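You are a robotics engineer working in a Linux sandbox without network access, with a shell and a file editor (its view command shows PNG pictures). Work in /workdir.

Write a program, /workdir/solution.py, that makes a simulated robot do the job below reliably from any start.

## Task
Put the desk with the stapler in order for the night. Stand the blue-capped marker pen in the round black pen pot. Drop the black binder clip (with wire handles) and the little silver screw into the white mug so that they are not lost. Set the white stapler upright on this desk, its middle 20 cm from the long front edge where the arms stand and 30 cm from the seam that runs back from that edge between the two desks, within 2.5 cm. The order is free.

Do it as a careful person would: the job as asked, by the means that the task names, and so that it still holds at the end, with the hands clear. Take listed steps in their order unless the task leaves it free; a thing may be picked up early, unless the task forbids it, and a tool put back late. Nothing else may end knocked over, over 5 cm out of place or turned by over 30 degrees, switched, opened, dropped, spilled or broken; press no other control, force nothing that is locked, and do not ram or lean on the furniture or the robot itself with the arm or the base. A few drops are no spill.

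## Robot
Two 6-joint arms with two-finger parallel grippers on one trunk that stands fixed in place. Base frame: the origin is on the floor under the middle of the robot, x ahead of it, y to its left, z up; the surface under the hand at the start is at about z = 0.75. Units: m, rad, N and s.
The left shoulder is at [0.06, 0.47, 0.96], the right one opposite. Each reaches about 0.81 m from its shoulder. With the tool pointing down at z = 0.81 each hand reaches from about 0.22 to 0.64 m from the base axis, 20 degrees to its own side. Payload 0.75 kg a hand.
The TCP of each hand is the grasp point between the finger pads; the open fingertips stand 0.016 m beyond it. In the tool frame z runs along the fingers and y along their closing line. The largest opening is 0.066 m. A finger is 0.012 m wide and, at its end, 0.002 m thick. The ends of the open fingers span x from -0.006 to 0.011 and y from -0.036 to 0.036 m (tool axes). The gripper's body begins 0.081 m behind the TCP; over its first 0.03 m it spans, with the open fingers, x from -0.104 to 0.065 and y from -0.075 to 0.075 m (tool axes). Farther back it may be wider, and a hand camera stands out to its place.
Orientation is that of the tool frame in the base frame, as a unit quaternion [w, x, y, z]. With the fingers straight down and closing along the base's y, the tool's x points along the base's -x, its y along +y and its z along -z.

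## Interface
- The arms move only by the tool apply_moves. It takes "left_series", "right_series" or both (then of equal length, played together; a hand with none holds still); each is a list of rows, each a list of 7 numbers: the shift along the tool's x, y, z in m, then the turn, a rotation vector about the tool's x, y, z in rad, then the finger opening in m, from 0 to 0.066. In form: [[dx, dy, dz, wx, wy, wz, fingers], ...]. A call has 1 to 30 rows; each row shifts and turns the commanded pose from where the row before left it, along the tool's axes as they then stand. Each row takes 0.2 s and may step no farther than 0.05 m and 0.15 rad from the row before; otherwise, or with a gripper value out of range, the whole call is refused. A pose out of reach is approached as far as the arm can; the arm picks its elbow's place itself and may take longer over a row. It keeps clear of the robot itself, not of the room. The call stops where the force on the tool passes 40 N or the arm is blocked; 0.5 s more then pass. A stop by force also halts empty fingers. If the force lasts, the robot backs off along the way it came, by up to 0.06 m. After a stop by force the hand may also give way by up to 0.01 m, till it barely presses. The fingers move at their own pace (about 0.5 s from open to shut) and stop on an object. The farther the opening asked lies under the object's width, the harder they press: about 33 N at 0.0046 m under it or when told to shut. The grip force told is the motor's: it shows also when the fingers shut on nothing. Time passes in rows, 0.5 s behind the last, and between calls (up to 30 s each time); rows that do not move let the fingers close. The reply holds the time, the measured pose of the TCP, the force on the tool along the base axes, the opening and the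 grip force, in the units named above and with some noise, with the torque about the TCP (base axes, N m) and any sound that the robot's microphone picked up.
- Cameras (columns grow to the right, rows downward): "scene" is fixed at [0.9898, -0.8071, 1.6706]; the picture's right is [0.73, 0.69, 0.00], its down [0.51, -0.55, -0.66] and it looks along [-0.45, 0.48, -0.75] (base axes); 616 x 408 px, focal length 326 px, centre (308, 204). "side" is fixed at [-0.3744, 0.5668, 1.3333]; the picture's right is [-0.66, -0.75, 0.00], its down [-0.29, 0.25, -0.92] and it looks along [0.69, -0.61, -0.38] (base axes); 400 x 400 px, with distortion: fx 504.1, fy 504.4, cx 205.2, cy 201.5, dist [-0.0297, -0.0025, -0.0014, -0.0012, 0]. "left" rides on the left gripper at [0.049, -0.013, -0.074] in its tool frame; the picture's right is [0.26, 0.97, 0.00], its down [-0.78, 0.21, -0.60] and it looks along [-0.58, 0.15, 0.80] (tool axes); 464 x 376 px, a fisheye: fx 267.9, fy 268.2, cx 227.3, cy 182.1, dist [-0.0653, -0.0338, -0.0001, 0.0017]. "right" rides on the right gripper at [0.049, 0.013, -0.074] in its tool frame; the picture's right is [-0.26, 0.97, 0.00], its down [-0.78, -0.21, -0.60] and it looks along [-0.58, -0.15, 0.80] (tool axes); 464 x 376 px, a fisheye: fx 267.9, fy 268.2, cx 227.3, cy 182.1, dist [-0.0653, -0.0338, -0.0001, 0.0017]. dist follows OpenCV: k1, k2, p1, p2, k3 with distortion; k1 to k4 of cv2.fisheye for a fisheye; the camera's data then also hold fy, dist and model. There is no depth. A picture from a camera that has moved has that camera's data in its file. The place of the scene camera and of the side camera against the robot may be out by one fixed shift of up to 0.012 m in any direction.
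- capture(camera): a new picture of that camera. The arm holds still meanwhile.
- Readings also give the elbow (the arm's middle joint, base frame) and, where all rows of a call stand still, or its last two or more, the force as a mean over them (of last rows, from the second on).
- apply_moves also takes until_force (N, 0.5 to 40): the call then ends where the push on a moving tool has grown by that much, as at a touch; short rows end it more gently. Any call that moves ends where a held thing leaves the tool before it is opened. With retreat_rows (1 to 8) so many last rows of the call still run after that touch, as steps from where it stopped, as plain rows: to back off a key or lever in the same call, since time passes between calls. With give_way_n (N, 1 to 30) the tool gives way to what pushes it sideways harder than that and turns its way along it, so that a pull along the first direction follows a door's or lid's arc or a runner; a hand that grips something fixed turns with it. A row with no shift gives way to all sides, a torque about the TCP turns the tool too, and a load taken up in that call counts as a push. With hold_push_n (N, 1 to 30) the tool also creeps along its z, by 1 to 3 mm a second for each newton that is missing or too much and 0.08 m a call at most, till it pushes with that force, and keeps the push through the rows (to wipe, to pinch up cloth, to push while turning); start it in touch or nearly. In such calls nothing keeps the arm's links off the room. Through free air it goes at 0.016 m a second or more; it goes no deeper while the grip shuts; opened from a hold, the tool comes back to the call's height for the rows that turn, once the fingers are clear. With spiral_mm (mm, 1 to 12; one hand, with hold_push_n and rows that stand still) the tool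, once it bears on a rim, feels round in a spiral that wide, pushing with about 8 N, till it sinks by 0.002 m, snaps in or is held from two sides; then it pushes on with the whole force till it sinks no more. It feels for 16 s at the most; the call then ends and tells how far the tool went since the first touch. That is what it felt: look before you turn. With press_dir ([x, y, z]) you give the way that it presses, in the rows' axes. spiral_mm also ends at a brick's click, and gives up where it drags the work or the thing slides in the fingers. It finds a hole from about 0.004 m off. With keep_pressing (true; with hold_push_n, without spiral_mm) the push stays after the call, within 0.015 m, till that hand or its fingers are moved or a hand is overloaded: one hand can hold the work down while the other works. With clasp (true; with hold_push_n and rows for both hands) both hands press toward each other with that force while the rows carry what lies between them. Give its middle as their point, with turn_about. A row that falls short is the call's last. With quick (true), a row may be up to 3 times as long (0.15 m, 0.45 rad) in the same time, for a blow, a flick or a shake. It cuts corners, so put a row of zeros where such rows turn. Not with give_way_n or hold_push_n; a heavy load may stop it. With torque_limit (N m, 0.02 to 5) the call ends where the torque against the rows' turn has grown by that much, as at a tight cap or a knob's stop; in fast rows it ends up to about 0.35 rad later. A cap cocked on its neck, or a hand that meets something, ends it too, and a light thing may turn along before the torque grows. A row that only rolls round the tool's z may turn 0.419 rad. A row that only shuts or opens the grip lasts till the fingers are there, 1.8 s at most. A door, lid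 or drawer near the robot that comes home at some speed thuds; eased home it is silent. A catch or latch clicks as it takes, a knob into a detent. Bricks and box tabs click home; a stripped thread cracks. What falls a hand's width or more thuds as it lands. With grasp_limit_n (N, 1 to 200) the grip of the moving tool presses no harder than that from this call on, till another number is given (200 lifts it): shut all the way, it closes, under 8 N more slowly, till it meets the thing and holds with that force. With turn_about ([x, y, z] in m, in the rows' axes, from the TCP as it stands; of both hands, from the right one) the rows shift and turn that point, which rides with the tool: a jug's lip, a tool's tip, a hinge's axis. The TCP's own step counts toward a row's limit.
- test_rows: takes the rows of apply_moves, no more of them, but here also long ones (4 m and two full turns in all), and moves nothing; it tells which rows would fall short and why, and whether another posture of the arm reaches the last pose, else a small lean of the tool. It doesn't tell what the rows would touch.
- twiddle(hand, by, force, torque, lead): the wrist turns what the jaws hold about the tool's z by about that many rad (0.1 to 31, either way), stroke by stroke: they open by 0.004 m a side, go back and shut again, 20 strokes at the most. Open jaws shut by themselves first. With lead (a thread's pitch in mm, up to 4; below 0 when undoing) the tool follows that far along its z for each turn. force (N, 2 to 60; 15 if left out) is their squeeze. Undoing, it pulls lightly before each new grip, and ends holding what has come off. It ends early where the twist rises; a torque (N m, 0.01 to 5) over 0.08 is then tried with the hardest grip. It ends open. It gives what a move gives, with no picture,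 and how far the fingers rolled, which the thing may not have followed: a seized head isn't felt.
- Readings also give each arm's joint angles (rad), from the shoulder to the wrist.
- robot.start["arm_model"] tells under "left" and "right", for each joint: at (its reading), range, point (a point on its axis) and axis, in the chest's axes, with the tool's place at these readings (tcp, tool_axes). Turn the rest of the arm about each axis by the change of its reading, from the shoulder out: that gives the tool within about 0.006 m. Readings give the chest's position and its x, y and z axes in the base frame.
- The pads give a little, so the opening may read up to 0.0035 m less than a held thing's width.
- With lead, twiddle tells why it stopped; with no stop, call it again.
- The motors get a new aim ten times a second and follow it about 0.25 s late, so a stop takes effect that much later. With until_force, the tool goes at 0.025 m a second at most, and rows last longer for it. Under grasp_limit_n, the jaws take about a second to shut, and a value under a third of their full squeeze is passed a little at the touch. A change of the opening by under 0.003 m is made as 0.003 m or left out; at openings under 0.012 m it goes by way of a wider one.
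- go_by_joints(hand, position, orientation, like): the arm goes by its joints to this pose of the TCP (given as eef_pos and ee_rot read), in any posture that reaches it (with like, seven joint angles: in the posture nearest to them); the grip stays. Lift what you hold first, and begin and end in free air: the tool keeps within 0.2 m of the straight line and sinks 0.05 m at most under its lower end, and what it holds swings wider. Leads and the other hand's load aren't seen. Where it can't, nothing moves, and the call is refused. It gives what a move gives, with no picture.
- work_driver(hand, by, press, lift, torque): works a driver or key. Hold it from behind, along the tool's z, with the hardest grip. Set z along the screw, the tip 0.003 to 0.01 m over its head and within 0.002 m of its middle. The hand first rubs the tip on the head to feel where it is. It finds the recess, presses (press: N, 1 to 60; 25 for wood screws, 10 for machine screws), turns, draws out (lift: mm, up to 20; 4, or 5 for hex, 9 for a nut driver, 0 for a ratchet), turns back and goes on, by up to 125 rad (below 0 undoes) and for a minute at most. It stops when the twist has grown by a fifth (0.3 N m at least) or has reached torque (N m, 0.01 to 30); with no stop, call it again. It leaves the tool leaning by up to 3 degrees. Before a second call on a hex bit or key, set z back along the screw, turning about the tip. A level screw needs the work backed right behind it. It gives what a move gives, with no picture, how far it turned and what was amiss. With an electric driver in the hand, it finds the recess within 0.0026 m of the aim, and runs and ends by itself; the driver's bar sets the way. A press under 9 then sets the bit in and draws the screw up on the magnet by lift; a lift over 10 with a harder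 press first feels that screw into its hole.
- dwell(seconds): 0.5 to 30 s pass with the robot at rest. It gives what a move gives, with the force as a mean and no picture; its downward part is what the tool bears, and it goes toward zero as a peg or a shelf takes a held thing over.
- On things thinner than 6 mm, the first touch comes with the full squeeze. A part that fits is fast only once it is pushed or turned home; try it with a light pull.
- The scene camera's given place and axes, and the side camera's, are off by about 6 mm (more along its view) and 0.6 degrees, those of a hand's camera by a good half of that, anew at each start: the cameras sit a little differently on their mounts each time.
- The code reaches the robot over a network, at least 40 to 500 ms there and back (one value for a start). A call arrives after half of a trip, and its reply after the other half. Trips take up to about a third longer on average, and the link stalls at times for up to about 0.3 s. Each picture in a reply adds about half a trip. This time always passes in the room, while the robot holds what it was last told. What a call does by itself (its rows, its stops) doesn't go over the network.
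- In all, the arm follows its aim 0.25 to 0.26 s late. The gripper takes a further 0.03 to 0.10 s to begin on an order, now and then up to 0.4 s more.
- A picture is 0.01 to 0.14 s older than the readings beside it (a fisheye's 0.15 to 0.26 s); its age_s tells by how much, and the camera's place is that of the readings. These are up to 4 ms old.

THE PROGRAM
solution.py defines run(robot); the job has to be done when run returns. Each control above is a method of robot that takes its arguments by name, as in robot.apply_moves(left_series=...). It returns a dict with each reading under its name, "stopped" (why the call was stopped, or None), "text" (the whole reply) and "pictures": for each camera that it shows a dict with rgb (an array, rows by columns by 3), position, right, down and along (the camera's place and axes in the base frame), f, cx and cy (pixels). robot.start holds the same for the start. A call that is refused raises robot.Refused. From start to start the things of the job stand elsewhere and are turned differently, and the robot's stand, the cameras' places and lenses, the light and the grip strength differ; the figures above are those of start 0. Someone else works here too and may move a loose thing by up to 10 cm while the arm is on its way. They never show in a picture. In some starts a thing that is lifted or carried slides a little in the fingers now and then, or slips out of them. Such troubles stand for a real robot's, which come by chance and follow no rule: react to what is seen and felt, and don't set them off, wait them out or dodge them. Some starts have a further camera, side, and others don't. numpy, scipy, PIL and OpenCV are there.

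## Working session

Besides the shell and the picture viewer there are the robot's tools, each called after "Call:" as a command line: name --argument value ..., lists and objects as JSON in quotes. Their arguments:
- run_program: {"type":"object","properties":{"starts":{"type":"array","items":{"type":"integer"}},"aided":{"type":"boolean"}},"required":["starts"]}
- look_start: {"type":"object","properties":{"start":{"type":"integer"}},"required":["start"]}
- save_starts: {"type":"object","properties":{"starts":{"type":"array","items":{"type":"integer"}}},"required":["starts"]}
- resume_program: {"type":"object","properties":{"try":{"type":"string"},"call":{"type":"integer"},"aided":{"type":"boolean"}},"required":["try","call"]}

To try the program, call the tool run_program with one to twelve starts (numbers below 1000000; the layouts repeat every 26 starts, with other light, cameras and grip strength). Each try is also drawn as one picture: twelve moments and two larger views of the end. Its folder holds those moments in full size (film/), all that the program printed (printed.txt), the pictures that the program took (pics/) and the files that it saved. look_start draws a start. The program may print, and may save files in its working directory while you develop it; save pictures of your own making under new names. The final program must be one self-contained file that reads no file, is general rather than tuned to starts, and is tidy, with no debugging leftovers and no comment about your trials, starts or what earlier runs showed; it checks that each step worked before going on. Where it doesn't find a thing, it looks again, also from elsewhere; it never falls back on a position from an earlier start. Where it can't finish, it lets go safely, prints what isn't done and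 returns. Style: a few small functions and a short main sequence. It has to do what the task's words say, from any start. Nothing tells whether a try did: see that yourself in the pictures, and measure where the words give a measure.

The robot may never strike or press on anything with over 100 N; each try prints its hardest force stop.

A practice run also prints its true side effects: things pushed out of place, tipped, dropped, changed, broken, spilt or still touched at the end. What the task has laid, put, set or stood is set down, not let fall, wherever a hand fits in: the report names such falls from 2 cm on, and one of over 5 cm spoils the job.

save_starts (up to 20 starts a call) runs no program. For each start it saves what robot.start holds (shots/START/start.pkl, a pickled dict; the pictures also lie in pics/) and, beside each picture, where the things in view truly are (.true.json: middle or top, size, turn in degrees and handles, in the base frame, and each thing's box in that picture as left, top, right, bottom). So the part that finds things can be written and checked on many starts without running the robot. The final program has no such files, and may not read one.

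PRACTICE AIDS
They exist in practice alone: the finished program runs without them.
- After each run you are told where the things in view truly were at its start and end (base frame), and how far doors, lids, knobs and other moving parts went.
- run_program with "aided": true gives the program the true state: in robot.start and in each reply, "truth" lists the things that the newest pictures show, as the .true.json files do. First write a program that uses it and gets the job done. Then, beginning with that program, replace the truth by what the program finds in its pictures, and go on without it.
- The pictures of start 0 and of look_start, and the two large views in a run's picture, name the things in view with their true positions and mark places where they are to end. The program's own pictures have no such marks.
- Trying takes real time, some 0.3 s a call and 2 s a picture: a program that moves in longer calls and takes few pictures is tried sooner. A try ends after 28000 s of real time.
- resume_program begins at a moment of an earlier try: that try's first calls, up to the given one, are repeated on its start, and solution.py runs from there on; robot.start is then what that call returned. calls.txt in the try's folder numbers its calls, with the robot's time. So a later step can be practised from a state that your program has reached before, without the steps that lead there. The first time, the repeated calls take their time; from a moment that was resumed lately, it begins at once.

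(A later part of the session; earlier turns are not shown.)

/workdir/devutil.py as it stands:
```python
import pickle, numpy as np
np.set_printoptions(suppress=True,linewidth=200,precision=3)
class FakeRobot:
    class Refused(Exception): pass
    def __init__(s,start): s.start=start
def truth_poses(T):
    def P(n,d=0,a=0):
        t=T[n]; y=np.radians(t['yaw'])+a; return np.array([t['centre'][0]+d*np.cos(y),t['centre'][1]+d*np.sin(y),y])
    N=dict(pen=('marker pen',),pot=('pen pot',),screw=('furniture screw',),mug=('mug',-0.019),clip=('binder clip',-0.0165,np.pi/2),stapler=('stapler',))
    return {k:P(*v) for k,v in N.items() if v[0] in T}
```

```bash
cd /workdir && sed -n 330,740p sol.py
```

```text
def refine(views, name, start):
    """Fit the thing in each picture by itself, from this pose on; the mean pose and score."""
    fits = [(start, 0, 0.1)]
    step = [0.006 if name == "pot" else 0.003] * 2 + [0.1 * (name not in ROUND)] + [0.05] * leaning(start)
    for view in views:
        if likeness(view, name, start[None])[1][0] > 0.1:
            pose, score = climb(lambda poses: likeness(view, name, poses)[0], start, step)
            fits.append((pose, score, likeness(view, name, pose[None])[1][0]))
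    poses, scores, weights = map(np.array, zip(*fits))
    return np.average(poses, 0, weights * scores.clip(0.01) ** 2), np.average(scores, 0, weights)


def find_handle(views, mug):
    poses = grid(mug[:1], mug[1:2], np.arange(-np.pi, np.pi, 0.05))
    votes = sum(np.prod(likeness(view, "handle", poses), 0) for view in views)
    return poses[gaussian_filter1d(votes, 2, mode="wrap").argmax(), 2]


def fit_screw(view, place, yaws):
    """How the screw lies near this place: so that the picture's sharp edges run along its head and its shank.

    It may also stand on its head, so the place is corrected only halfway."""
    poses = grid(*(middle + np.linspace(-0.0035, 0.0035, 15) for middle in place[:2]), yaws)
    pieces = np.hstack([(edge[:-1], edge[1:]) for edge in SCREW_EDGES]) @ turn("X", 0.345) + 0.0045 * UP
    first, last = (view.pixels(placed(ends, poses)) for ends in pieces)
    sharp = view.grey - cv2.GaussianBlur(view.grey, (0, 0), 1.5)
    down, right = (sample(slope, (first + last) / 2) for slope in np.gradient(sharp))
    slopes = (right + 1j * down) * np.exp(-1j * np.angle((last - first) @ [1, 1j]))
    best = poses[((abs(slopes.imag) - 1.6 * abs(slopes.real)) / (abs(slopes) + 0.02)).mean(1).argmax()]
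    return np.r_[(place[:2] + best[:2]) / 2, best[2]]


def fit_stapler(view, pose):
    """Where across this pose the stapler stands, with a score. White on white, only parts of its long edges show."""
    x, _, z, _ = np.linspace(LID[1:-2], LID[2:-1], 11)[1::2].reshape(-1, 4).T
    y = np.arange(-62, 63) / 1000
    shades = view.read("grey", placed(np.dstack(np.broadcast_arrays(x, y[:, None], z)), pose))
    steps = np.tanh((shades[6:] - shades[:-6]) / 0.1)
    rise, fall = (np.nansum(votes.clip(0), 1) / (np.isfinite(votes).sum(1) + 2) for votes in (steps, -steps))
    scores = gaussian_filter1d(np.minimum(rise[:-28], fall[28:]), 1)
    middle = np.array([[0, y[17:-17][scores.argmax()], 0]])
    return np.r_[placed(middle, pose)[0, :2], pose[2]], scores.max()


# ---------------------------------------------------------------- the arms

# The gripper's body and one finger as balls (x, y, z, radius) in the tool's frame.
BODY = np.array([[0, y, -0.097, 0.02] for y in (-0.057, -0.02, 0.02, 0.057)] +
                [[0.047, 0, -0.087, 0.027], [-0.085, 0, -0.112, 0.028], [-0.05, 0, -0.12, 0.03],
                 [0, 0, -0.135, 0.042], [0, 0, -0.19, 0.042]])
FINGER_BALLS = np.concatenate([np.linspace([0.008, 0.001, 0.012, 0.003], [0.017, 0.013, -0.06, 0.013], 5),
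                               np.linspace([0.002, 0.001, 0.012, 0.003], [-0.013, 0.013, -0.06, 0.012], 5)])
NO_LOAD = np.zeros((0, 4))
CRANK = np.arctan(0.2)  # the angle by which the upper arm is cranked
STRETCHED = 0.9  # the elbow angle below which the arm is near full stretch
AT_EASE = 0.03  # how far short of full stretch the arm moves freely
TALL_THINGS = (0.5, 0, 0, 0.5, 0.7, 0, DESK, DESK + 0.1)  # a block round all that may stand on the desk
# How far each joint's aim has to lead it, either way; for the shoulder per metre of reach.
TRAIL = np.array([[-3, -95, -15, -4, -4, -4], [3, -8, 3, 4, 5, 4]]) / 1000


class Arm:
    """One arm. Its joint angles and poses are the readings, corrected by what pictures and touches have shown."""

    def __init__(self, robot, name):
        self.robot, self.name, self.reading = robot, name, robot.start
        model, picture = robot.start["arm_model"][name], robot.start["pictures"][name]
        shoulder, elbow, wrist = np.array(model["point"])[[1, 3, 5]]
        self.side = np.sign(shoulder[1])
        self.signs = np.where([1, 0, 0, 1, 0, 1], np.sign(model["axis"][0][2]), 1)
        self.shoulder = shoulder + robot.start["chest position"]
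        self.links = np.linalg.norm(np.diff([shoulder, elbow, wrist, model["tcp"]], axis=0), axis=1)
        self.limits = np.delete(model["range"], 2, 0).T
        self.limits[0, 4] = 0.15
        self.slack, self.shift, self.fingers, self.load = np.zeros(6), np.zeros(3), OPEN, NO_LOAD
        self.aim, self.stalls = self.read_joints(), 0
        position, rot = self.pose()
        self.mount = rot.T @ (picture["position"] - position)
        self.camera_axes = np.array([picture[key] for key in ("right", "down", "along")]) @ rot

    def read_joints(self):
        return np.delete(self.reading[self.name + "_joint angles"], 2)

    def joints(self):
        return self.read_joints() + self.slack

    def width(self):
        return self.reading[self.name + "_grip_width"]

    def pose(self):
        return self.forward(self.joints())[:2]

    def stretched(self):
        return self.joints()[2] < STRETCHED

    def calibrate(self, slack):
        """Take on the joints' offsets; with the tool straight down over the desk they leave the TCP as read."""
        usual = self.solve(np.array([0.42, 0.3 * self.side, 0.85]), DOWN)[0]
        self.slack, self.shift = slack, np.zeros(3)
        self.shift = self.forward(usual)[0] - self.forward(usual + self.slack)[0]

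    def forward(self, joints):
        """The tool's pose at these joint angles, and the elbow's place."""
        q = np.moveaxis(joints * self.signs, -1, 0)
        elbow = self.shoulder + self.shift + self.links[0] * turn("ZY", q[0], q[1] + CRANK)[..., 2]
        forearm = turn("ZY", q[0], q[1] + q[2])
        rot = forearm @ turn("ZYZ", *q[3:])
        return elbow + self.links[1] * forearm[..., 2] + self.links[2] * rot[..., 2], rot, elbow

    def solve(self, position, rot, reserve=0.007):
        """The joint angles nearest to these poses, and their room to the limits (rad; below 0: out of reach)."""
        upper, fore, hand = self.links
        x, y, z = np.moveaxis(position - hand * rot[..., 2] - self.shoulder - self.shift, -1, 0)
        reach = np.sqrt(x * x + y * y + z * z)
        spare = upper + fore - reserve - reach
        span = reach + spare.clip(None, 0)
        bend = np.arccos(np.clip((span ** 2 - upper ** 2 - fore ** 2) / (2 * upper * fore), -1, 1))
        waist = np.arctan2(y, x)
        lift = np.arctan2(np.hypot(x, y), z) - np.arctan2(fore * np.sin(bend), upper + fore * np.cos(bend))
        m = inverse(turn("ZY", waist, lift + bend)) @ rot
        wrist = (np.arctan2(m[..., 1, 2], m[..., 0, 2]), np.arccos(m[..., 2, 2].clip(-1, 1)),
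                 np.arctan2(m[..., 2, 1], -m[..., 2, 0]))
        joints = np.stack([waist, lift - CRANK, bend + CRANK, *wrist], -1) * self.signs
        low, high = self.limits + self.slack + [[0.06], [-0.06]]
        return joints.clip(low, high), np.minimum(np.minimum(joints - low, high - joints).min(-1), spare * 5)

    def clearance(self, joints, blocks, opening, load, at_work=False):
        """The gap from the arm and its load to the blocks and the desk, which fingers and load may touch at work."""
        position, rot, elbow = self.forward(joints)
        fingers = FINGER_BALLS + [0, opening / 2, 0, 0]
        balls = np.r_[BODY, fingers, fingers * [1, -1, 1, 1], load]
        points = position[..., None, :] + balls[:, :3] @ inverse(rot)
        forearm = np.linspace(elbow, position - self.links[2] * rot[..., 2], 5, axis=-2)
        points, radii = np.concatenate([forearm, points], -2), np.r_[[0.04] * 5, balls[:, 3]]
        above = (points[..., 2] - DESK - radii)[..., :5 + len(BODY) if at_work else None]
        return np.minimum((distance(points, blocks) - radii).min(-1), above.min(-1))

    def leeway(self, joints, opening):
        """The gap to where the robot, going by its readings, stops the arm short of its own base plate."""
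        plate = STAND[0] + np.r_[self.shift[:2], 0, 0, 0, 0, self.shift[2], self.shift[2]]
        return self.clearance(joints - self.slack, [plate], opening, NO_LOAD, at_work=True) + 0.002

    def line(self, position, rot):
        """The joint angles along the straight way from here to a pose."""
        start, start_rot = self.pose()
        angle = Rotation.from_matrix(start_rot.T @ rot).magnitude()
        count = int(min(14, max(np.linalg.norm(position - start) / 0.02, angle / 0.1))) + 2
        return self.solve(np.linspace(start, position, count), blend(start_rot, rot, np.linspace(0, 1, count)))[0]

    def aims(self, path):
        """The readings to aim at to follow a path: how far a soft joint trails its aim depends on its direction."""
        aims, lead = [self.aim], self.aim - self.read_joints()
        for joints, step in zip(path[1:], np.diff(path, axis=0)):
            reach = apart(self.forward(joints)[0], self.shoulder)
            lead = (lead + 20 * step).clip(*TRAIL * [1, reach, 1, 1, 1, 1])
            aims.append(joints - self.slack + lead)
        return np.array(aims)

    def arrived(self, reply, aim):
        """Take in a move's reply. False where it is to be repeated: near full stretch, friction alone can stop it."""
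        before, was_stretched = self.pose()[0], self.stretched()
        self.reading, stopped = reply, reply["stopped"]
        stall = 1 if np.linalg.norm(self.pose()[0] - before) < 0.005 else 0.2
        self.aim, self.stalls = (self.read_joints(), self.stalls + stall) if stopped else (aim, 0)
        if stopped and not ("force" in stopped and (was_stretched or self.stretched()) and self.stalls < 5):
            raise Retry(f"the {self.name} arm was stopped: {stopped}")
        return not stopped

    def trace(self, aims, **options):
        """Move through these aims, one row from each to the next; whether the arm arrived."""
        positions, rots, _ = self.forward(np.array(aims))
        shifts = np.einsum("nij,ni->nj", rots[:-1], np.diff(positions, axis=0))
        turns = Rotation.from_matrix(inverse(rots[:-1]) @ rots[1:]).as_rotvec()
        rows = np.c_[shifts, turns, [self.fingers] * len(turns)].round(7).tolist()
        try:
            return self.arrived(self.robot.apply_moves(**{self.name + "_series": rows}, **options), aims[-1])
        except self.robot.Refused as refusal:
            raise Retry(f"a move was refused: {refusal}")

    def grip(self, opening, **options):
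        self.fingers = min(opening, OPEN)
        while not self.trace([self.aim] * 4, **options):
            pass

    def reach(self, position, rot):
        """Go straight to a pose; what is still missing."""
        while True:
            aims = self.aims(self.line(position, rot))
            if self.trace(np.insert(aims, range(1, len(aims)), (aims[:-1] + aims[1:]) / 2, 0)):
                return position - self.pose()[0]

    def jump(self, aim):
        """Go by the joints to where they read like this; in slow rows from full stretch, or where that is refused."""
        position, rot, _ = self.forward(aim)
        goal = dict(hand=self.name, position=(position - self.shift).tolist(), like=np.insert(aim, 2, 0).tolist(),
                    orientation=np.roll(Rotation.from_matrix(rot).as_quat(), 1).tolist())
        with suppress(self.robot.Refused):
            if not self.stretched() and self.arrived(self.robot.go_by_joints(**goal), aim):
                return
        while not self.trace(np.linspace(self.aim, aim, 31)):
            pass

    def glide(self, position, rot, within=0.004):
        """Go straight to a pose, and make up for what the soft joints leave over."""
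        bias = np.zeros(3)
        for _ in range(4):
            missing = self.reach(position + bias, rot) - bias
            if np.linalg.norm(missing) < within:
                break
            bias = (bias + missing).clip(-0.01, 0.01)

    def feel(self, position, rot, step=0.003):
        """Creep straight down to a pose; True where something bore the tool up or held it back on the way."""
        start, bias = self.pose()[0], np.zeros(3)
        length = np.linalg.norm(position - start)
        way = (position - start) / length
        for target in np.linspace(start, position, int(length / step) + 2)[1:]:
            missing = self.reach(target + bias, rot) - bias
            push = self.reading[self.name + "_force"][2]
            if push > 12 or missing @ way > (0.005 if push > 6 else 0.025):
                self.reach(*self.pose())
                return True
            bias = (bias + 0.4 * (missing - way * (missing @ way))).clip(-0.005, 0.005)
        return False

    def swing(self, goal, blocks):
        """Go by the joints: up till there is room above all that may stand on the desk, across, and down."""
        ends = np.array([self.joints(), goal])
        positions, rots, _ = self.forward(ends)
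        routes = []
        for level, reserve in grid(np.arange(0.9, 1.2, 0.025), (2 * AT_EASE, AT_EASE)):
            low = positions[:, 2] < level - 0.015
            vias = self.solve(np.c_[positions[:, :2], [level] * 2], rots, reserve)[0]
            route = np.array([ends[0], *np.where(low[:, None], vias, ends), ends[1]])
            legs = np.linspace(route[:-1], route[1:], 30, axis=1)
            rise, sink = self.clearance(legs[::2], blocks, self.width(), self.load)
            across = self.clearance(legs[1], [*blocks, TALL_THINGS], self.width(), self.load)
            gaps = across.min() - 0.03, rise.min() - min(rise[0], 0.02) + 0.01, sink.min() - min(sink[-1], 0.02) + 0.01
            routes.append((min(*gaps, 0), route[1:][[low[0], True, low[1]]]))
        for stop in max(routes, key=lambda pair: pair[0])[1]:
            count = int(abs(stop - self.joints()).max() / 1.3) + 2
            for aim in self.aims(np.linspace(self.joints(), stop, count))[1:]:
                self.jump(aim)

    def carry(self, position, rot, blocks):
        """Take a load to a pose: low, by the shortest clear way round what stands on the desk, or else over it."""
        start, start_rot = self.pose()
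        vias = (start + position) / 2 + grid(*[np.linspace(-0.2, 0.2, 11)] * 2, [0, 0.02, 0.05])
        points = np.hstack([np.linspace(start, vias, 12, False, axis=1), np.linspace(vias, position, 13, axis=1)])
        rots = blend(start_rot, rot, np.linspace(0, 1, 25))
        paths, room = self.solve(points, rots)
        gaps = self.clearance(paths, blocks, self.width(), self.load, at_work=True)
        out, left = np.linalg.norm(points - start, axis=-1), np.linalg.norm(points - position, axis=-1)
        needed = np.minimum(gaps[:, :1] + 0.2 * out, gaps[:, -1:] + 0.2 * left).clip(None, 0.035) - 0.005
        clear = ((room > 0) & (gaps > needed)).all(1) & (abs(np.diff(paths, axis=1)).max((1, 2)) < 0.2)
        if clear.any():
            self.reach(vias[np.where(clear, (out ** 2 + left ** 2)[:, 12], np.inf).argmin()], rots[12])
            self.reach(position, rot)
        else:
            self.swing(paths[0, -1], blocks)

    def look(self):
        return View(self, self.robot.capture(camera=self.name)["pictures"][self.name])


# ---------------------------------------------------------------- the desk

# Where a hand takes pictures of its half of the desk (x, y, yaw), and how far aside of there in later rounds.
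SURVEY = ((0.28, 0.36, -45), (0.39, 0.20, 0), (0.48, 0.38, -45),
          (0.48, 0.30, -90), (0.40, 0.40, -135), (0.39, 0.12, -135))
ASIDES = (0, 0.035, 0.07)
SIGHT = np.array([-0.21, 0.0, 0.978])  # a line of sight past the fingers, in the tool's axes
# The things as blocks (x, half length, half width, rounding, height) in their own frames.
SOLIDS = {"pen": [(0, 0.058, 0, 0.01, 0.02)], "clip": [(0, 0.01, 0.016, 0, 0.017), (0.027, 0.016, 0.006, 0, 0.01)],
          "screw": [(0, 0, 0, 0.008, 0.013)], "stapler": [(0, 0.059, 0.016, 0, 0.06)],
          "pot": [(0, 0, 0, 0.04, 0.098)], "mug": [(0, 0, 0, 0.04, 0.095), (0.05, 0.017, 0, 0.013, 0.085)]}
POT_WITH_PEN = [(0, 0, 0, 0.05, 0.135)]
# The robot's own base plate and shoulders, and the space to keep out of till the desk has been seen.
STAND = [(-0.1, 0, 0, 0.29, 0.6, 0, 0.80, 0.85), *[(0.06, y, 0, 0, 0, 0.12, 0.85, 1.0) for y in (-0.47, 0.47)]]
UNEXPLORED = [(0.5, 0, 0, 0.5, 0.7, 0, DESK, 0.87), (0.8, 0, 0, 0.13, 0.7, 0, DESK, 0.97)]


class Desk:
    """What is known of the desk: its seams and the pose (x, y, yaw) of each thing on it."""

    def __init__(self, robot):
        self.arms = [Arm(robot, name) for name in ("left", "right")]
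        self.back, self.seam, self.at, self.misses, self.tried = None, None, {}, [], []

    def goal(self):
        return np.array([self.back - DESK_DEPTH + FROM_FRONT, self.seam - FROM_SEAM])

    def blocks(self, *without):
        """All that an arm has to keep clear of."""
        if self.back is None:
            return [*STAND, *UNEXPLORED]
        partition = (self.back - 0.008, self.seam - 0.58, 0, 0.018, 0.41, 0, DESK, 0.975)
        clutter = (self.back, self.seam - 0.60, 0, 0.086, 0.35, 0, DESK, 0.82)
        solids = SOLIDS if "pen" in (*self.at, *without) else {**SOLIDS, "pot": POT_WITH_PEN}
        things = [(*placed(np.array([[x, 0, 0]]), pose)[0, :2], pose[2], *size, DESK, DESK + height)
                  for name, pose in self.at.items() if name not in without for x, *size, height in solids[name]]
        return [*STAND, partition, clutter, *things]

    def park(self, arm):
        if abs(arm.joints() - PARK).max() > 0.2:
            arm.swing(PARK, self.blocks())

    def use(self, arm):
        """Make way for this arm."""
        self.park(self.arms[1 - self.arms.index(arm)])

    def survey(self, arm, aside=0.0):
        """Pictures of this arm's half of the desk from above."""
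        self.use(arm)
        side, views = arm.side, []
        for x, y, yaw in SURVEY:
            rot = turn("ZY", side * (np.radians(yaw) - aside * 10), 0.35) @ DOWN
            with suppress(Retry):
                arm.swing(arm.solve(np.array([x, side * (y + aside), 1.04]), rot)[0], self.blocks())
            views.append(arm.look())
        return views

    def explore(self, aside):
        """Calibrate both hands, and find the seams and the things."""
        views = []
        for arm in self.arms:
            own = self.survey(arm, aside)
            arm.mount = fit_mount(own)
            for view in own:
                view.place()
            arm.calibrate(fit_slack(own))
            for view in own:
                view.place()
            views += own
        self.seam = find_seam(views, 1, (0.25, 0.65), (0.25, 0.9))
        self.back = find_seam(views, 0, (0.6, 0.95), (self.seam - 0.15, self.seam + 0.15))
        for name in THINGS:
            self.locate(name, views)
        self.measure_seams()

    def measure_seams(self):
        """Look at the seams from straight above, where the hand's errors matter least."""
        arm, views = self.arms[0], []
        self.use(arm)
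        crossing, beside_goal = (self.back - 0.04, self.seam, 2.6, 0.7), (self.goal()[0], self.seam - 0.02, -1.57, 0.3)
        for x, y, yaw, tilt in (crossing, beside_goal):
            arm.swing(arm.solve(np.array([x, y, 0.91]), turn("ZY", yaw, tilt) @ DOWN, AT_EASE)[0], self.blocks())
            views.append(arm.look())
        self.seam = find_seam(views, 1, (self.seam - 0.04, self.seam + 0.04), (0.25, self.back))
        self.back = find_seam(views, 0, (self.back - 0.04, self.back + 0.04), (self.seam - 0.12, self.seam + 0.12))

    def locate(self, name, views, within=None):
        """Find a thing in these pictures, anywhere or within a distance of its known place; True if it is there."""
        known, close = self.at.get(name), len(views) == 1
        low, high = (0.15, -0.45), (self.back - 0.09, self.seam + 0.15)
        if within:
            low, high = known[:2] - within, known[:2] + within + 0.001
        yaws = known[2] + np.arange(-1, 2) * np.pi / 12 if close else np.arange(24) * np.pi / 12
        turns = np.zeros((1, 1)) if name in ROUND else grid(yaws, *known[3:, None]) if close else grid(yaws)
        found = find(views, "far screw" if name == "screw" and not close else name, low, high, turns)
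        best, score = max(found, key=lambda pair: pair[1])
        if name == "pen" and not close and score < UNMISTAKABLE:
            found += find(views, name, best[:2] - 0.1, best[:2] + 0.1, grid(yaws, PITCHES))
        found = [(pose, score - (0 if close else self.doubt(name, pose, score))) for pose, score in found]
        pose, score = max(found, key=lambda pair: pair[1])
        if name == "mug":
            pose[2] = known[2] if close else find_handle(views, pose)
        there = score > (0.12 + 10 * apart(pose, known) if close else SURE[name])
        if there:
            self.at[name] = pose
        elif within:
            self.misses.append((name, known))
        return there

    def doubt(self, name, pose, score):
        """What speaks against a find: something else stands or looks alike there, or it was sought there in vain."""
        taken = distance(np.r_[pose[:2], DESK + 0.005], self.blocks(name)) < 0.005
        alike = pose[0] > self.back - 0.12 or abs(pose[1] - self.seam) < 0.012
        in_vain = sum(missed == name and apart(place, pose) < 0.03 for missed, place in self.misses)
        return (taken + 0.3 * alike) * (name in GRIPS) + 0.15 * in_vain * (score < UNMISTAKABLE)

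    def lookouts(self, arm, name, away, lean, like):
        """Joint angles, near to like and apart from each other, at which the camera sees a thing past the fingers."""
        rots = turn("ZY", *grid(np.arange(24) * np.pi / 12, np.arange(-1.2, 1.0, 0.2)).T) @ DOWN
        eyes = np.r_[self.at[name][:2], DESK] - away * rots @ SIGHT
        joints, room = arm.solve(eyes - rots @ arm.mount, rots)
        gap = arm.clearance(joints, self.blocks(), OPEN, arm.load)
        costs = 4 * abs(np.arccos((-rots[:, 2] @ SIGHT).clip(-1, 1)) - lean) + 0.15 * abs(joints - like).sum(1)
        costs += 8 * (0.25 - room).clip(0) + 100 * (0.04 - gap).clip(0)
        while True:
            best = costs.argmin()
            yield joints[best]
            costs += 3 * (1 - np.linalg.norm(eyes - eyes[best], axis=1) / 0.2).clip(0)

    def inspect(self, arm, name):
        """Find a thing in pictures of its surroundings from three sides, or else by a search."""
        self.use(arm)
        views = []
        for joints in itertools.islice(self.lookouts(arm, name, 0.35, 0.45, arm.joints()), 3):
            arm.swing(joints, self.blocks())
            views.append(arm.look())
        if not self.locate(name, views, 0.12):
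            self.search(name)

    def search(self, name):
        """Look for a thing all over the desk, and again from other places; note where the others are now."""
        self.at.pop(name, None)
        for aside in ASIDES:
            views = [view for arm in self.arms for view in self.survey(arm, aside)]
```

```bash
cd /workdir && sed -n 740,1140p sol.py
```

```text
            views = [view for arm in self.arms for view in self.survey(arm, aside)]
            for other in THINGS:
                if other == name or other in self.at:
                    self.locate(other, views)
            if name in self.at:
                return
        raise Lost(f"the {name} was not found")


# ---------------------------------------------------------------- planning

# Where a thing may be grasped (own frame), the opening before and the widths when held, the degrees by which the
# closing line may be skewed (with their costs) or rolled, and the thing's container.
Grip = namedtuple("Grip", "points opening widths skews rolls home")
GRIPS = {
    "pen": Grip([(x, 0, 0.009) for x in (0.046, -0.046, 0)], 0.045, (0.012, 0.024), {0: 0, 12: 3}, (0, 10), "pot"),
    "screw": Grip([(0, 0, 0.006)], 0.032, (SHUT, 0.015), {0: 0, 15: 0.5, 30: 2, 60: 3, 90: 1.5}, (0, 10), "mug"),
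    "clip": Grip([(-0.002, 0, 0.007)], 0.054, (0.008, 0.04), {0: 0, 12: 0.6, 24: 3, 36: 6, 48: 9}, (0, 10), "mug"),
    "stapler": Grip([(-0.010, 0, 0.013)], 0.052, (0.022, 0.037), {0: 0, 8: 0.4, 16: 2}, (0, 8, 16, 22), None),
}
GENTLY, FIRMLY = 12, 200  # limits of the grip force; a hard squeeze can shoot the screw out of the fingers
Hold = namedtuple("Hold", "arm point rot")  # the pads' place and the tool's axes in the held thing's frame
Move = namedtuple("Move", "cost stops rot planned")  # the tool's stops and axes for a thing at the planned pose
Plan = namedtuple("Plan", "cost hold grasp spot")  # with a spot, the thing is set down there for a second grasp
AWKWARD = 5  # the cost from which it pays to take a thing later, or in two grasps


def tip_height(rot, opening):
    """How far the lowest corner of the fingertips lies above the TCP."""
    return (rot[..., 2, :] @ grid((0, 0.01), (-opening / 2, opening / 2), [0.016]).T).min(-1)


def load_of(name, hold):
    """The held thing as balls (x, y, z, radius) in the tool's frame."""
    balls = np.array([[x + along, 0, height / 2, max(width + rounding, 0.4 * height)]
                      for x, length, width, rounding, height in SOLIDS[name]
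                      for along in np.linspace(-length, length, 7) * (1 - 0.7 * min(width / (length + 1e-9), 1))])
    return np.c_[(balls[:, :3] - hold.point) @ hold.rot + PAD, balls[:, 3]]


def cheapest(arm, costs, stops, rots, planned, blocks, opening, load=NO_LOAD):
    """Of several ways, each a row of stops with one orientation, the cheapest that has room; None if none has."""
    joints, room = arm.solve(stops, rots[:, None])
    able = (room.min(1) > 0) & (np.ptp(joints, axis=1).max(1) < 1)
    if not able.any():
        return None
    gap = arm.clearance(joints[able], blocks, opening, load, at_work=True)
    gap = np.minimum(gap, arm.leeway(joints[able], opening)).min(1)
    costs = costs[able] + 0.03 * abs(joints[able, 0] - arm.joints()).sum(1)
    costs += np.interp(gap, [-0.012, -0.001, 0, 0.025], [20, 10, 1.5, 0], left=np.inf)
    costs += np.interp(room[able].min(1), [0, 0.04, 0.25], [5, 0.6, 0])
    best = costs.argmin()
    return Move(costs[best], stops[able][best], rots[able][best], planned) if costs[best] < np.inf else None


def plan_grasp(desk, name, pose, hold):
    """The stops: at the thing, just above it, and far enough back to see all of it."""
    grip = GRIPS[name]
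    skews, rolls = grid(*[np.union1d(a, np.negative(a)) for a in (list(grip.skews), grip.rolls)]).T
    rots = turn("ZYX", pose[2] + np.radians(skews), pose[3:].sum(), np.radians(rolls)) @ hold.rot
    positions = placed(np.array([hold.point]), pose)[0] - rots @ PAD
    positions[:, 2] = np.maximum(positions[:, 2], DESK + 0.001 - tip_height(rots, grip.opening))
    costs = np.array([grip.skews[abs(skew)] for skew in skews]) + 0.15 * abs(rolls)
    costs += (1 - abs(hold.rot[2, 2])) * (5 if name in ROUND else 2.5)
    costs += 1.5 * max(-hold.rot[2, 0] - 0.4 * (name == "pen"), 0)
    above = 0.05 if name == "stapler" else 0.025
    stops = np.stack([positions, positions + above * UP, positions - 0.09 * rots[..., 2]], 1)
    return cheapest(hold.arm, costs, stops, rots, pose, desk.blocks(name), grip.opening)


def plan_release(desk, name, hold, spot=None):
    """Where to let go of the thing: in its container or on its goal, or on a spot (x, y, yaw) of the desk.

    The stops: at that place, just above it, and clear above it."""
    home = GRIPS[name].home if spot is None else None
    place = desk.at[home] if home else np.r_[desk.goal(), 0] if spot is None else spot
    yaws = np.arange(24) * np.pi / 12 if spot is None else spot[2:3]
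    if home == "pot":
        end = np.sign(hold.point[0])
        pitches = -end * np.radians([90, 82, 98, 75, 105])
        anchor, heights = (-end * 0.025, 0, 0.009), (0.05, 0.165, 0.165)
    elif home == "mug":
        pitches = np.radians(np.arange(-45, 46, 15))
        anchor, heights = (0.008 * (name == "clip"), 0, 0), (0.098 if name == "clip" else 0.085, 0.145, 0.145)
    else:
        pitches, anchor, heights = [0], (0, 0, 0), (0, 0.025, 0.09)
    yaws, pitches = grid(yaws, pitches).T
    turned = turn("ZY", yaws, pitches)
    rots = turned @ hold.rot
    stops = (np.r_[place[:2], DESK] + turned @ (hold.point - anchor) - rots @ PAD)[:, None] + np.outer(heights, UP)
    costs = {"pot": 5 * abs(np.cos(pitches)) + 2 * (1 + rots[:, 2, 2] - rots[:, 2, 0].clip(None, 0)),
             "mug": 3 * (1 + rots[:, 2, 2]) + 0.3 * abs(pitches), None: 0 * yaws}[home]
    blocks, load = desk.blocks(name, "mug" if home == "mug" else None), NO_LOAD if home else load_of(name, hold)
    return cheapest(hold.arm, costs, stops, rots, place, blocks, GRIPS[name].widths[1] + 0.012, load)


def plan_transfer(desk, name, pose, spot=None):
    """The best hold and grasp of a thing at this pose from which the same hand can deliver it."""
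    plans, grip = [Plan(np.inf, None, None, spot)], GRIPS[name]
    arms = desk.arms[:1] if spot is None and not grip.home else desk.arms
    points = grip.points[:2] if spot is None else grip.points[-1:]
    for arm, point, flip, tilt in itertools.product(arms, points, (0, np.pi), np.radians(np.arange(-56, 57, 8))):
        hold = Hold(arm, point - 0.006 * UP * leaning(pose), turn("ZY", flip, tilt) @ DOWN)
        in_view = name != "pen" or hold.rot[0, 0] * point[0] >= 0
        grasp = in_view and plan_grasp(desk, name, pose, hold)
        release = grasp and plan_release(desk, name, hold, spot)
        if release:
            failures = sum(old.arm is arm and (old.point == point).all() and np.allclose(old.rot, hold.rot, atol=0.2)
                           for old, place in desk.tried if apart(place, pose) < 0.02)
            plans.append(Plan(grasp.cost + release.cost + failures, hold, grasp, spot))
    return min(plans, key=lambda plan: plan.cost)


def plan_route(desk, name):
    """The plan to deliver a thing, or, where that is easier, to bring it to a free spot first."""
    pose, others = desk.at[name], desk.blocks(name)
    direct = plan_transfer(desk, name, pose)
    if direct.cost > AWKWARD:
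        spots = grid(np.arange(0.34, 0.55, 0.1), np.arange(-0.16, 0.25, 0.08), np.arange(4) * np.pi / 2)
        room = distance(placed(np.zeros((1, 3)), spots)[:, 0], others).clip(None, 0.15)
        for spot in spots[np.argsort(0.1 * abs(spots[:, 1]) - room)[:24]]:
            first = plan_transfer(desk, name, pose, spot)
            if first.cost + 2 < direct.cost and plan_transfer(desk, name, spot).cost < min(direct.cost - 2, 8):
                return first
    if not direct.grasp:
        desk.misses.append((name, pose))
        raise Retry(f"no way to take the {name}")
    return direct


def follow(move, pose):
    """A move's stops and orientation for a thing that has turned out to be at this pose."""
    old, new = (placed(np.eye(4, 3), at) for at in (move.planned, pose))
    spin = (new[:3] - new[3]).T @ (old[:3] - old[3])
    return new[3] + (move.stops - old[3]) @ spin.T, spin @ move.rot


# ---------------------------------------------------------------- handling

def check_held(arm, name):
    low, high = GRIPS[name].widths
    if not low < arm.width() < high:
        raise Retry(f"the {name} is not in the fingers (opening {arm.width():.3f} m)")


def aim_at(desk, arm, name):
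    """Refine a thing's pose from a close picture. The screw's yaw is 0 till it is seen from this close."""
    view, known = arm.look(), desk.at[name]
    if name == "stapler":
        desk.at[name], score = fit_stapler(view, known)
        there = score > 0.2 + 10 * apart(desk.at[name], known)
    else:
        there = desk.locate(name, [view], 0.027)
    if not there:
        raise Retry(f"the {name} is not where it was")
    if name == "screw":
        yaws = known[2] + np.linspace(-0.1, 0.1, 3) if known[2] else np.arange(48) * np.pi / 24
        desk.at[name] = fit_screw(view, desk.at[name], yaws)


def approach(desk, name):
    """Bring an open hand to where it sees the thing as the plan has it."""
    for _ in range(3):
        _, hold, grasp, spot = plan_route(desk, name)
        desk.use(hold.arm)
        desk.tried.append((hold, grasp.planned))
        hold.arm.swing(hold.arm.solve(grasp.stops[2], grasp.rot)[0], desk.blocks())
        hold.arm.grip(GRIPS[name].opening)
        aim_at(desk, hold.arm, name)
        if apart(desk.at[name], grasp.planned) < 0.02 and abs(wrap(desk.at[name][2] - grasp.planned[2])) < 0.25:
            return hold, grasp, spot
        desk.tried.pop()
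    raise Retry(f"the {name} is never where it was seen")


def touch_desk(arm, position, rot):
    """Lower the open fingers onto the desk, which shows the hand's true height."""
    arm.feel(np.r_[position[:2], DESK - tip_height(rot, arm.fingers) - 0.016], rot)
    position, rot = arm.pose()
    height = position[2] + tip_height(rot, arm.fingers) - DESK
    if height > 0.009:
        raise Retry("the fingers came down on something")
    arm.shift[2] -= height


def pick(desk, name):
    """Grasp a thing and lift it a little; how it is held, where it lay, and the spot for a second grasp."""
    hold, grasp, spot = approach(desk, name)
    arm = hold.arm
    stops, rot = follow(grasp, desk.at[name])
    arm.glide(stops[2], rot)
    if arm.feel(stops[1], rot, 0.006):
        raise Retry(f"something is in the way above the {name}")
    aim_at(desk, arm, name)
    stops, rot = follow(grasp, desk.at[name])
    arm.glide(stops[1], rot)
    if not leaning(grasp.planned):
        touch_desk(arm, stops[0], rot)
    arm.glide(stops[0], rot, 0.002 if name == "screw" else 0.004)
    arm.grip(0, grasp_limit_n=GENTLY if name == "screw" else FIRMLY)
    origin = desk.at[name]
    if arm.width() < SHUT:
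        desk.misses.append((name, origin))
    check_held(arm, name)
    arm.load = load_of(name, hold)
    del desk.at[name]
    arm.glide(stops[0] + 0.025 * UP, rot)
    check_held(arm, name)
    return hold, origin, spot


def lower(arm, name, release, beyond):
    """Lower the held thing to a release's first stop, or beyond it till it stands; False if it met something early."""
    arm.glide(release.stops[1], release.rot)
    check_held(arm, name)
    arm.feel(release.stops[0] - beyond * UP, release.rot, 0.004)
    return arm.pose()[0][2] < release.stops[0][2] + 0.024


def let_go(arm, name, release):
    arm.load = NO_LOAD
    arm.grip(arm.width() + (0.012 if name in ("screw", "clip") else 0.02))
    arm.glide(release.stops[2], release.rot, 0.01)
    arm.grip(OPEN)


def set_down(desk, name, hold, spot):
    """Set the held thing on a spot of the desk, or on its goal."""
    release = plan_release(desk, name, hold, spot)
    if not release:
        raise Retry(f"no room to set the {name} down")
    desk.use(hold.arm)
    hold.arm.carry(release.stops[1], release.rot, desk.blocks())
    lower(hold.arm, name, release, 0.02)
    let_go(hold.arm, name, release)
    along = release.rot @ hold.rot[0]
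    desk.at[name] = np.r_[release.planned[:2], np.arctan2(along[1], along[0])]


def watch(desk, arm, home, like, exactly=False):
    """A picture of a container from above, at or near these joint angles. One that has moved is sought first."""
    for from_there in (exactly, False, False):
        desk.use(arm)
        arm.swing(like if from_there else next(desk.lookouts(arm, home, 0.28, 0, like)), desk.blocks())
        view, known = arm.look(), desk.at[home]
        if not desk.locate(home, [view], 0.027):
            desk.inspect(arm, home)
        elif apart(desk.at[home], known) < 0.02:
            return view
    raise Retry(f"the {home} is never where it was seen")


def inside(view, pose, height, radius):
    """A small map of what shows on a disc in a container, against the shade of the desk."""
    points = np.insert(grid(*[np.linspace(-radius, radius, 81)] * 2), 2, height, 1)
    shades = view.read("grey", placed(points, pose * [1, 1, 0])) - np.nanpercentile(view.layers["grey"], 70)
    return np.where(np.hypot(*points.T[:2]) < radius, shades, np.nan).reshape(81, 81)


def look_into(desk, home):
    """A map of what the mug's floor or the pot's mouth shows."""
    if home not in desk.at:
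        desk.search(home)
    view = watch(desk, desk.arms[int(desk.at[home][1] < 0.05)], home, PARK)
    return inside(view, desk.at[home], *{"mug": (0.01, 0.04), "pot": (0.09, 0.036)}[home])


def floor_shows(desk, arm, home):
    """Whether the container's dark floor is still seen beyond the fingers."""
    shades = inside(arm.look(), desk.at[home], 0.01, 0.03)
    return np.sum(shades < -0.9) >= 0.25 * np.isfinite(shades).sum()


def something_new(before, after):
    """How many cells of a container's map are far lighter or darker than before, with the maps best aligned."""
    high = maximum_filter(np.nan_to_num(before, nan=np.inf), 5) + 0.19
    low = minimum_filter(np.nan_to_num(before, nan=-np.inf), 5) - 0.19
    after = after - np.nanmedian(after - before)
    shifted = np.array([np.roll(after, shift, (0, 1)) for shift in grid(*[range(-8, 9, 2)] * 2)])
    return ((shifted > high) | (shifted < low)).sum((1, 2)).min()


def gauge_pen(view, hold):
    """How the pen really sits in the fingers, in which it may slide and tip, from the edges of its blue parts."""
    end, (places, signs) = np.sign(hold.point[0]), np.transpose(BLUE_EDGES)
    arcs = np.where(places * end > 0.065, -0.0085, 0.0085)[:, None, None] * turn("X", np.linspace(-0.5, 0.5, 5))[..., 2]
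    arcs += np.outer(places, [1, 0, 0])[:, None] + 0.009 * UP
    changes = grid(np.arange(-15, 16), [0], np.arange(-6, 10), np.arange(-20, 31)) * [0.001, 0, 0.001, 0.02]
    points, rots = hold.point + changes[:, :3], turn("Y", end * changes[:, 3]) @ hold.rot
    pixels = view.tool_pixels((arcs - points[:, None, None]) @ rots[:, None] + PAD)
    step = 3 * end * view.arm.camera_axes[:2, 0]
    edges = (sample(view.blue, pixels + step) - sample(view.blue, pixels - step)).mean(-1) * signs
    best = np.argmax(np.nansum(edges / (abs(edges) + 0.1), 1) - changes ** 2 @ [1000, 0, 3000, 1])
    tip = min(changes[best, 3], np.arcsin(abs(hold.rot[0, 0])) - END_ON)
    return Hold(hold.arm, points[best], turn("Y", end * tip) @ hold.rot)


def put_in(desk, name, hold):
    """Put the held thing into its container. The screw hides so little of it that it goes straight over the mouth."""
    arm, home = hold.arm, GRIPS[name].home
    release = plan_release(desk, name, hold)
    for checked in (False, True):
        above = arm.solve(release.stops[1], release.rot)[0] if release else arm.joints()
        view = watch(desk, arm, home, above, exactly=release and name == "screw" and not checked)
        check_held(arm, name)
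        release = plan_release(desk, name, gauge_pen(view, hold) if name == "pen" else hold)
        if not release:
            break
        arm.swing(arm.solve(release.stops[1], release.rot)[0], desk.blocks(name))
        if lower(arm, name, release, 0.02 if home == "pot" else 0) and (checked or floor_shows(desk, arm, home)):
            return let_go(arm, name, release)
        arm.glide(release.stops[2], release.rot)
    raise Retry(f"the {name} would not go into the {home}")


def back_off(desk, name, hold, origin):
    """After a trouble: put back what is still held, and lift the open hands clear."""
    for arm in desk.arms:
        with suppress(Retry):
            if hold and len(arm.load):
                check_held(arm, name)
                set_down(desk, name, hold, origin)
        with suppress(Retry):
            position, rot = arm.pose()
            if len(arm.load) and arm.width() > SHUT:
                arm.feel(np.r_[position[:2], DESK], rot, 0.006)
        with suppress(Retry):
            arm.load = NO_LOAD
            position, rot = arm.pose()
            if position[2] < 0.9:
                arm.grip(arm.width() + 0.012)
                arm.reach(position + 0.07 * UP, rot)
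            arm.grip(OPEN)
    desk.at.pop(name, None)


def put_away(desk, name):
    """Bring one thing to its place, with several attempts; True once it is seen there."""
    home, before = GRIPS[name].home, None
    for _ in range(6):
        hold = origin = None
        try:
            if home:
                contents = look_into(desk, home)
                if before is not None and something_new(before, contents) > (25 if name == "screw" else 150):
                    return True
                before = None
            if name not in desk.at:
                desk.search(name)
            if not home:
                desk.inspect(desk.arms[0], name)
                if apart(desk.at[name], desk.goal()) < 0.01:
                    return True
            hold, origin, spot = pick(desk, name)
            if spot is not None or not home:
                set_down(desk, name, hold, spot)
            else:
                before = contents
                put_in(desk, name, hold)
        except Retry as trouble:
            print(trouble)
            back_off(desk, name, hold, origin)
            if isinstance(trouble, Lost):
                break
    return False


def agenda(desk, done):
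    """What is left to do, awkward things last. The stapler stands free, so it is checked after any other thing."""
    def awkward(name):
        seen = name in desk.at and GRIPS[name].home in (*desk.at, None)
        return not seen or plan_transfer(desk, name, desk.at[name]).cost > AWKWARD
    names = sorted((name for name in done if not done[name]), key=awkward)
    return [*names, "stapler"] if names and names[-1] != "stapler" else names


def run(robot):
    desk, done = Desk(robot), dict.fromkeys(GRIPS, False)
    for aside in ASIDES:
        with suppress(Retry):
            desk.explore(aside)
            for _ in range(2):
                for name in agenda(desk, done):
                    done[name] = put_away(desk, name)
            break
    for arm in desk.arms:
        with suppress(Retry):
            desk.park(arm)
    for name in done:
        if not done[name]:
            print(f"Not done: the {name} was not seen in its place.")
```

```bash
cd /workdir && cat t85.py; echo ------; cat rv.py; echo ------; cat stub.py; echo -----; cat dev.py; ls runs | tail -30; pgrep -a python
```

```text
from rv import *
import glob,sys
from sol import cue,LID
from multiprocessing import Pool
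cv2.setNumThreads(1)
base=list(sol.CUES['stapler'])
VAR={'A':base,
 'B':base+[cue('busy',0.15,LID,0,-0.009)],
 'C':base+[cue('busy',0.07,LID,0,-0.009)],
 'D':[base[0],cue('busy',0.1,LID,0,-0.009)],
}
def job(run):
    R=Run(run); out=[]; n12=0
    for l in R.LOG:
        if l['name']!='stapler' or len(l['views'])<3 or l['truth'] is None: continue
        if len(l['views'])>3:
            n12+=1
            if n12>(4 if '061' in run else 1): continue
        vs=[R.view(i) for i in l['views']]; T=l['truth']; row=f"{run} v{l['views'][0]}x{len(vs)} x{T[0]:.2f} y{np.degrees(T[2])%360:.0f}"
        tp={}
        for v in R.V[:l['views'][-1]+1]: tp.update(truth_poses({t['name']:t for t in v['truth'] or []}))
        res={}
        for k,c in VAR.items():
            sol.CUES['stapler']=c
            F=sol.find(vs,'stapler',*l['spots'],sol.grid(np.arange(24)*np.pi/12))
            t=max([s for p,s in F if sol.apart(p,T)<0.025 and np.cos(p[2]-T[2])>0.9],default=0)
            fl=max([s for p,s in F if sol.apart(p,T)<0.04 and np.cos(p[2]-T[2])<-0.9],default=0)
            fa=max([s for p,s in F if sol.apart(p,T)>0.05],default=0)
            res[k]=(t,fl,fa)
        out.append((row,res))
    return out
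if __name__=='__main__':
    runs=[f.split('/')[1] for f in sorted(glob.glob('runs/0[56]*/views.pkl')+glob.glob('runs/04[4-6]*/views.pkl'))]
    with Pool(2) as P: O=[r for o in P.map(job,runs,1) for r in o]
    for row,res in O:
        if min(t-max(fl,fa) for t,fl,fa in res.values())<0.2: print(row,'|'.join(' %s %.2f %.2f %.2f '%(k,*v) for k,v in res.items()))
    for k in VAR:
        a=np.array([r[k] for _,r in O]); print(k,len(a),'true',np.percentile(a[:,0],[0,10,50]),'flip margin',np.percentile(a[:,0]-a[:,1],[0,10,50]),'false',np.percentile(a[:,2],[50,90,100]))
------
import pickle,copy,json,numpy as np,cv2,sol
from devutil import *
class Run:
    def __init__(s,name):
        s.name=name; s.start,s.V,s.LOG=pickle.load(open(f'runs/{name}/views.pkl','rb'))
        s.arms={h:sol.Arm(FakeRobot(s.start),h) for h in ('left','right')}
    def make(s,hand,joints,opening,load,picture,shift=None):
        d=[v for v in s.V if v['hand']==hand][-1]; arm=copy.copy(s.arms[hand]); arm.mount=d['mount']; arm.calibrate(d['slack']); arm.load=load
        if shift is not None: arm.shift=shift
        arm.reading={hand+'_joint angles':np.insert(joints,2,0),hand+'_grip_width':opening}
        return sol.View(arm,picture)
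    def view(s,i):
        d=s.V[i]; return s.make(d['hand'],d['joints'],d['opening'],d['load'],d['picture'],d['shift'] if i>=12 else None)
    def pic(s,run,name,opening=0.066,load=sol.NO_LOAD):
        hand=name.split('_')[1]; j=json.load(open(f'runs/{run}/pics/{name}.json')); j['rgb']=cv2.imread(f'runs/{run}/pics/{name}.png')[...,::-1].copy()
        a=s.arms[hand]; rot=np.array([j[k] for k in('right','down','along')]).T@a.camera_axes
        return s.make(hand,a.solve(j['position']-rot@a.mount,rot,0)[0],opening,load,j)
------
import sys
sys.path.insert(0, '/workdir')
from dev import run
-----
"""Development wrapper: logs what sol.py does (never feeds the truth back)."""
import pickle, time, traceback, copy, numpy as np, sol
from devutil import truth_poses
CALLS=[]; LOG=[]; VIEWS=[]; TRUTH={}; F=None; STATE={}; BUDGET=1100
def out(*a): print(*a,file=F,flush=True)
def r3(v,k=1e3): return '('+','.join('%.0f'%(x*k) for x in np.ravel(v))+')'
class Spy:
    def __init__(s,robot): s.r=robot; s.start=robot.start; s.Refused=robot.Refused; s.n=0; s.clock=0
    def __getattr__(s,name):
        f=getattr(s.r,name)
        def call(**k):
            if s.n>=BUDGET: raise RuntimeError('call budget')
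            r=f(**k); s.n+=1
            for t in r.get('truth',[]) or []: TRUTH[t['name']]=t
            STATE['truth']=r.get('truth')
            if name!='capture':
                CALLS.append((s.n,name,k,{a:b for a,b in r.items() if a not in ('pictures','truth')}))
                h=k.get('hand') or ('left' if 'left_series' in k else 'right'); s.clock=r['clock']
                extra=[l for l in r['text'].split('\n') if not l.startswith(('left_','right_','clock','chest'))]
                rows=np.array(k.get(h+'_series',[[0]*7]))
                out('    #%d t%.0f %s %s n%d d%s'%(s.n,r['clock'],name[:5],h[0],len(rows),r3(rows[:,:3].sum(0))),'p',r3(r[h+'_eef_pos']),'F',r3(r[h+'_force'],1),'w %.1f'%(r[h+'_grip_width']*1e3),r['stopped'] or '',' '.join(extra)[:200] if extra and (name=='apply_moves' and len(' '.join(extra))>90 or 'sound' in r['text'].lower()) else '')
            return r
        return call
def wrap(cls,name,show):
    f=getattr(cls,name)
    def g(*a,**k):
        try: r=f(*a,**k)
        except sol.Retry as e: out('RETRY in',name,e); raise
        show(r,*a,**k); return r
    setattr(cls,name,g)
def on_look(v,arm):
    v.id=len(VIEWS); v.truth=STATE['truth']; v.shift=arm.shift.copy(); VIEWS.append(v); out('  look',v.id,arm.name)
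def on_find(r,views,name,low,high,yaws):
    name=name.split()[-1]; T=truth_poses(TRUTH).get(name); r=sorted(r,key=lambda a:-a[1]); p,s=r[0]
    LOG.append(dict(name=name,views=[v.id for v in views],spots=(low,high),yaws=np.array(yaws),pose=p.copy(),score=s,truth=T))
    other=max([b for a,b in r if np.linalg.norm((a-p)[:2])>0.03],default=0)
    out('  find',name,views[0].id,len(views),'->',r3(p[:2]),r3(p[2:],57.3),'score %.2f'%s,'next %.2f'%other if len(views)>1 else '','' if T is None else 'err %s %.0f'%(r3(p[:2]-T[:2]),0 if name in sol.ROUND else np.degrees(sol.wrap(p[2]-T[2]))))
def on_plan(r,desk,name,*a,**k):
    _,h,g,spot=r; out('PLAN',name,h.arm.name,'cost %.2f'%g.cost,'point',r3(h.point),'tilt %.0f'%np.degrees(np.arcsin(h.rot[2,0])),'roll %.0f'%np.degrees(np.arcsin(g.rot[2,1])),r3(g.stops[0]),spot)
def on_reach(r,a,p,rot): out('    # miss',r3(r,1e4))
def run(robot):
    global F
    F=open('trace.txt','w'); LOG.clear(); CALLS.clear(); VIEWS.clear(); TRUTH.clear(); t0=time.time()
    for t in robot.start.get('truth',[]) or []: TRUTH[t['name']]=t
    if not STATE.get('wrapped'):
        STATE['wrapped']=True
        wrap(sol.Arm,'look',on_look); wrap(sol,'find',on_find); wrap(sol,'plan_route',on_plan); wrap(sol.Arm,'reach',on_reach)
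        wrap(sol,'find_seam',lambda r,*a:out('seam',r3(r)))
        wrap(sol,'find_handle',lambda r,*a:out('handle %.0f'%np.degrees(r),TRUTH.get('mug',{}).get('yaw')))
        wrap(sol,'fit_slack',lambda r,v:out('slack',r3(r,573),'mount',r3(v[0].arm.mount,1e4)))
        wrap(sol.Arm,'feel',lambda r,a,p,*k,**kk:out('  feel',r,'off',r3(a.pose()[0]-p),'herr',r3(a.shift[2])))
        wrap(sol.Arm,'glide',lambda r,a,p,*k,**kk:out('  glide off',r3(a.pose()[0]-p)))
        wrap(sol.Arm,'swing',lambda r,a,*k,**kk:out('  swung to',r3(a.pose()[0])))
        wrap(sol,'floor_shows',lambda r,*k:out('  floor',r)); wrap(sol,'something_new',lambda r,*k:out('  new',r))
        wrap(sol,'gauge_pen',lambda r,v,h:out('  gauge',r3(r.point-h.point),'tip %.0f'%np.degrees(np.arcsin(abs(h.rot[0,0]))-np.arcsin(abs(r.rot[0,0])))))
        wrap(sol,'fit_stapler',lambda r,v,p:out('  stapler close',v.id,'%.2f'%r[1],r3(r[0]-p)))
        wrap(sol,'back_off',lambda r,*k:out('BACKED OFF'))
        wrap(sol,'pick',lambda r,d,n,*k:out('PICKED',n,'w %.1f'%(r[0].arm.width()*1e3)))
        for f in ('put_in','set_down','put_away'): wrap(sol,f,lambda r,d,n,*k,f=f:out(f.upper(),n,r))
    spy=Spy(robot)
    try: sol.run(spy)
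    except Exception: out(traceback.format_exc()); print(traceback.format_exc()[-300:])
    out('end calls',spy.n,'clock',spy.clock,'real %.0f'%(time.time()-t0))
    V=[dict(picture=v.picture,hand=v.arm.name,joints=v.joints,opening=v.opening,load=v.load,truth=v.truth,shift=v.shift,slack=v.arm.slack,mount=v.arm.mount) for v in VIEWS]
    pickle.dump(CALLS,open('calls.pkl','wb'))
    pickle.dump((robot.start,V,LOG),open('views.pkl','wb'))
055_start348
055_start349
055_start350
055_start351
055_start370
055_start371
056_start352
056_start353
056_start354
056_start355
056_start356
056_start357
056_start358
056_start359
057_start352
058_start349
058_start352
059_start196
059_start326
059_start352
060_start360
060_start361
060_start362
060_start363
060_start364
060_start365
060_start366
060_start367
061_start361
061_start362
```

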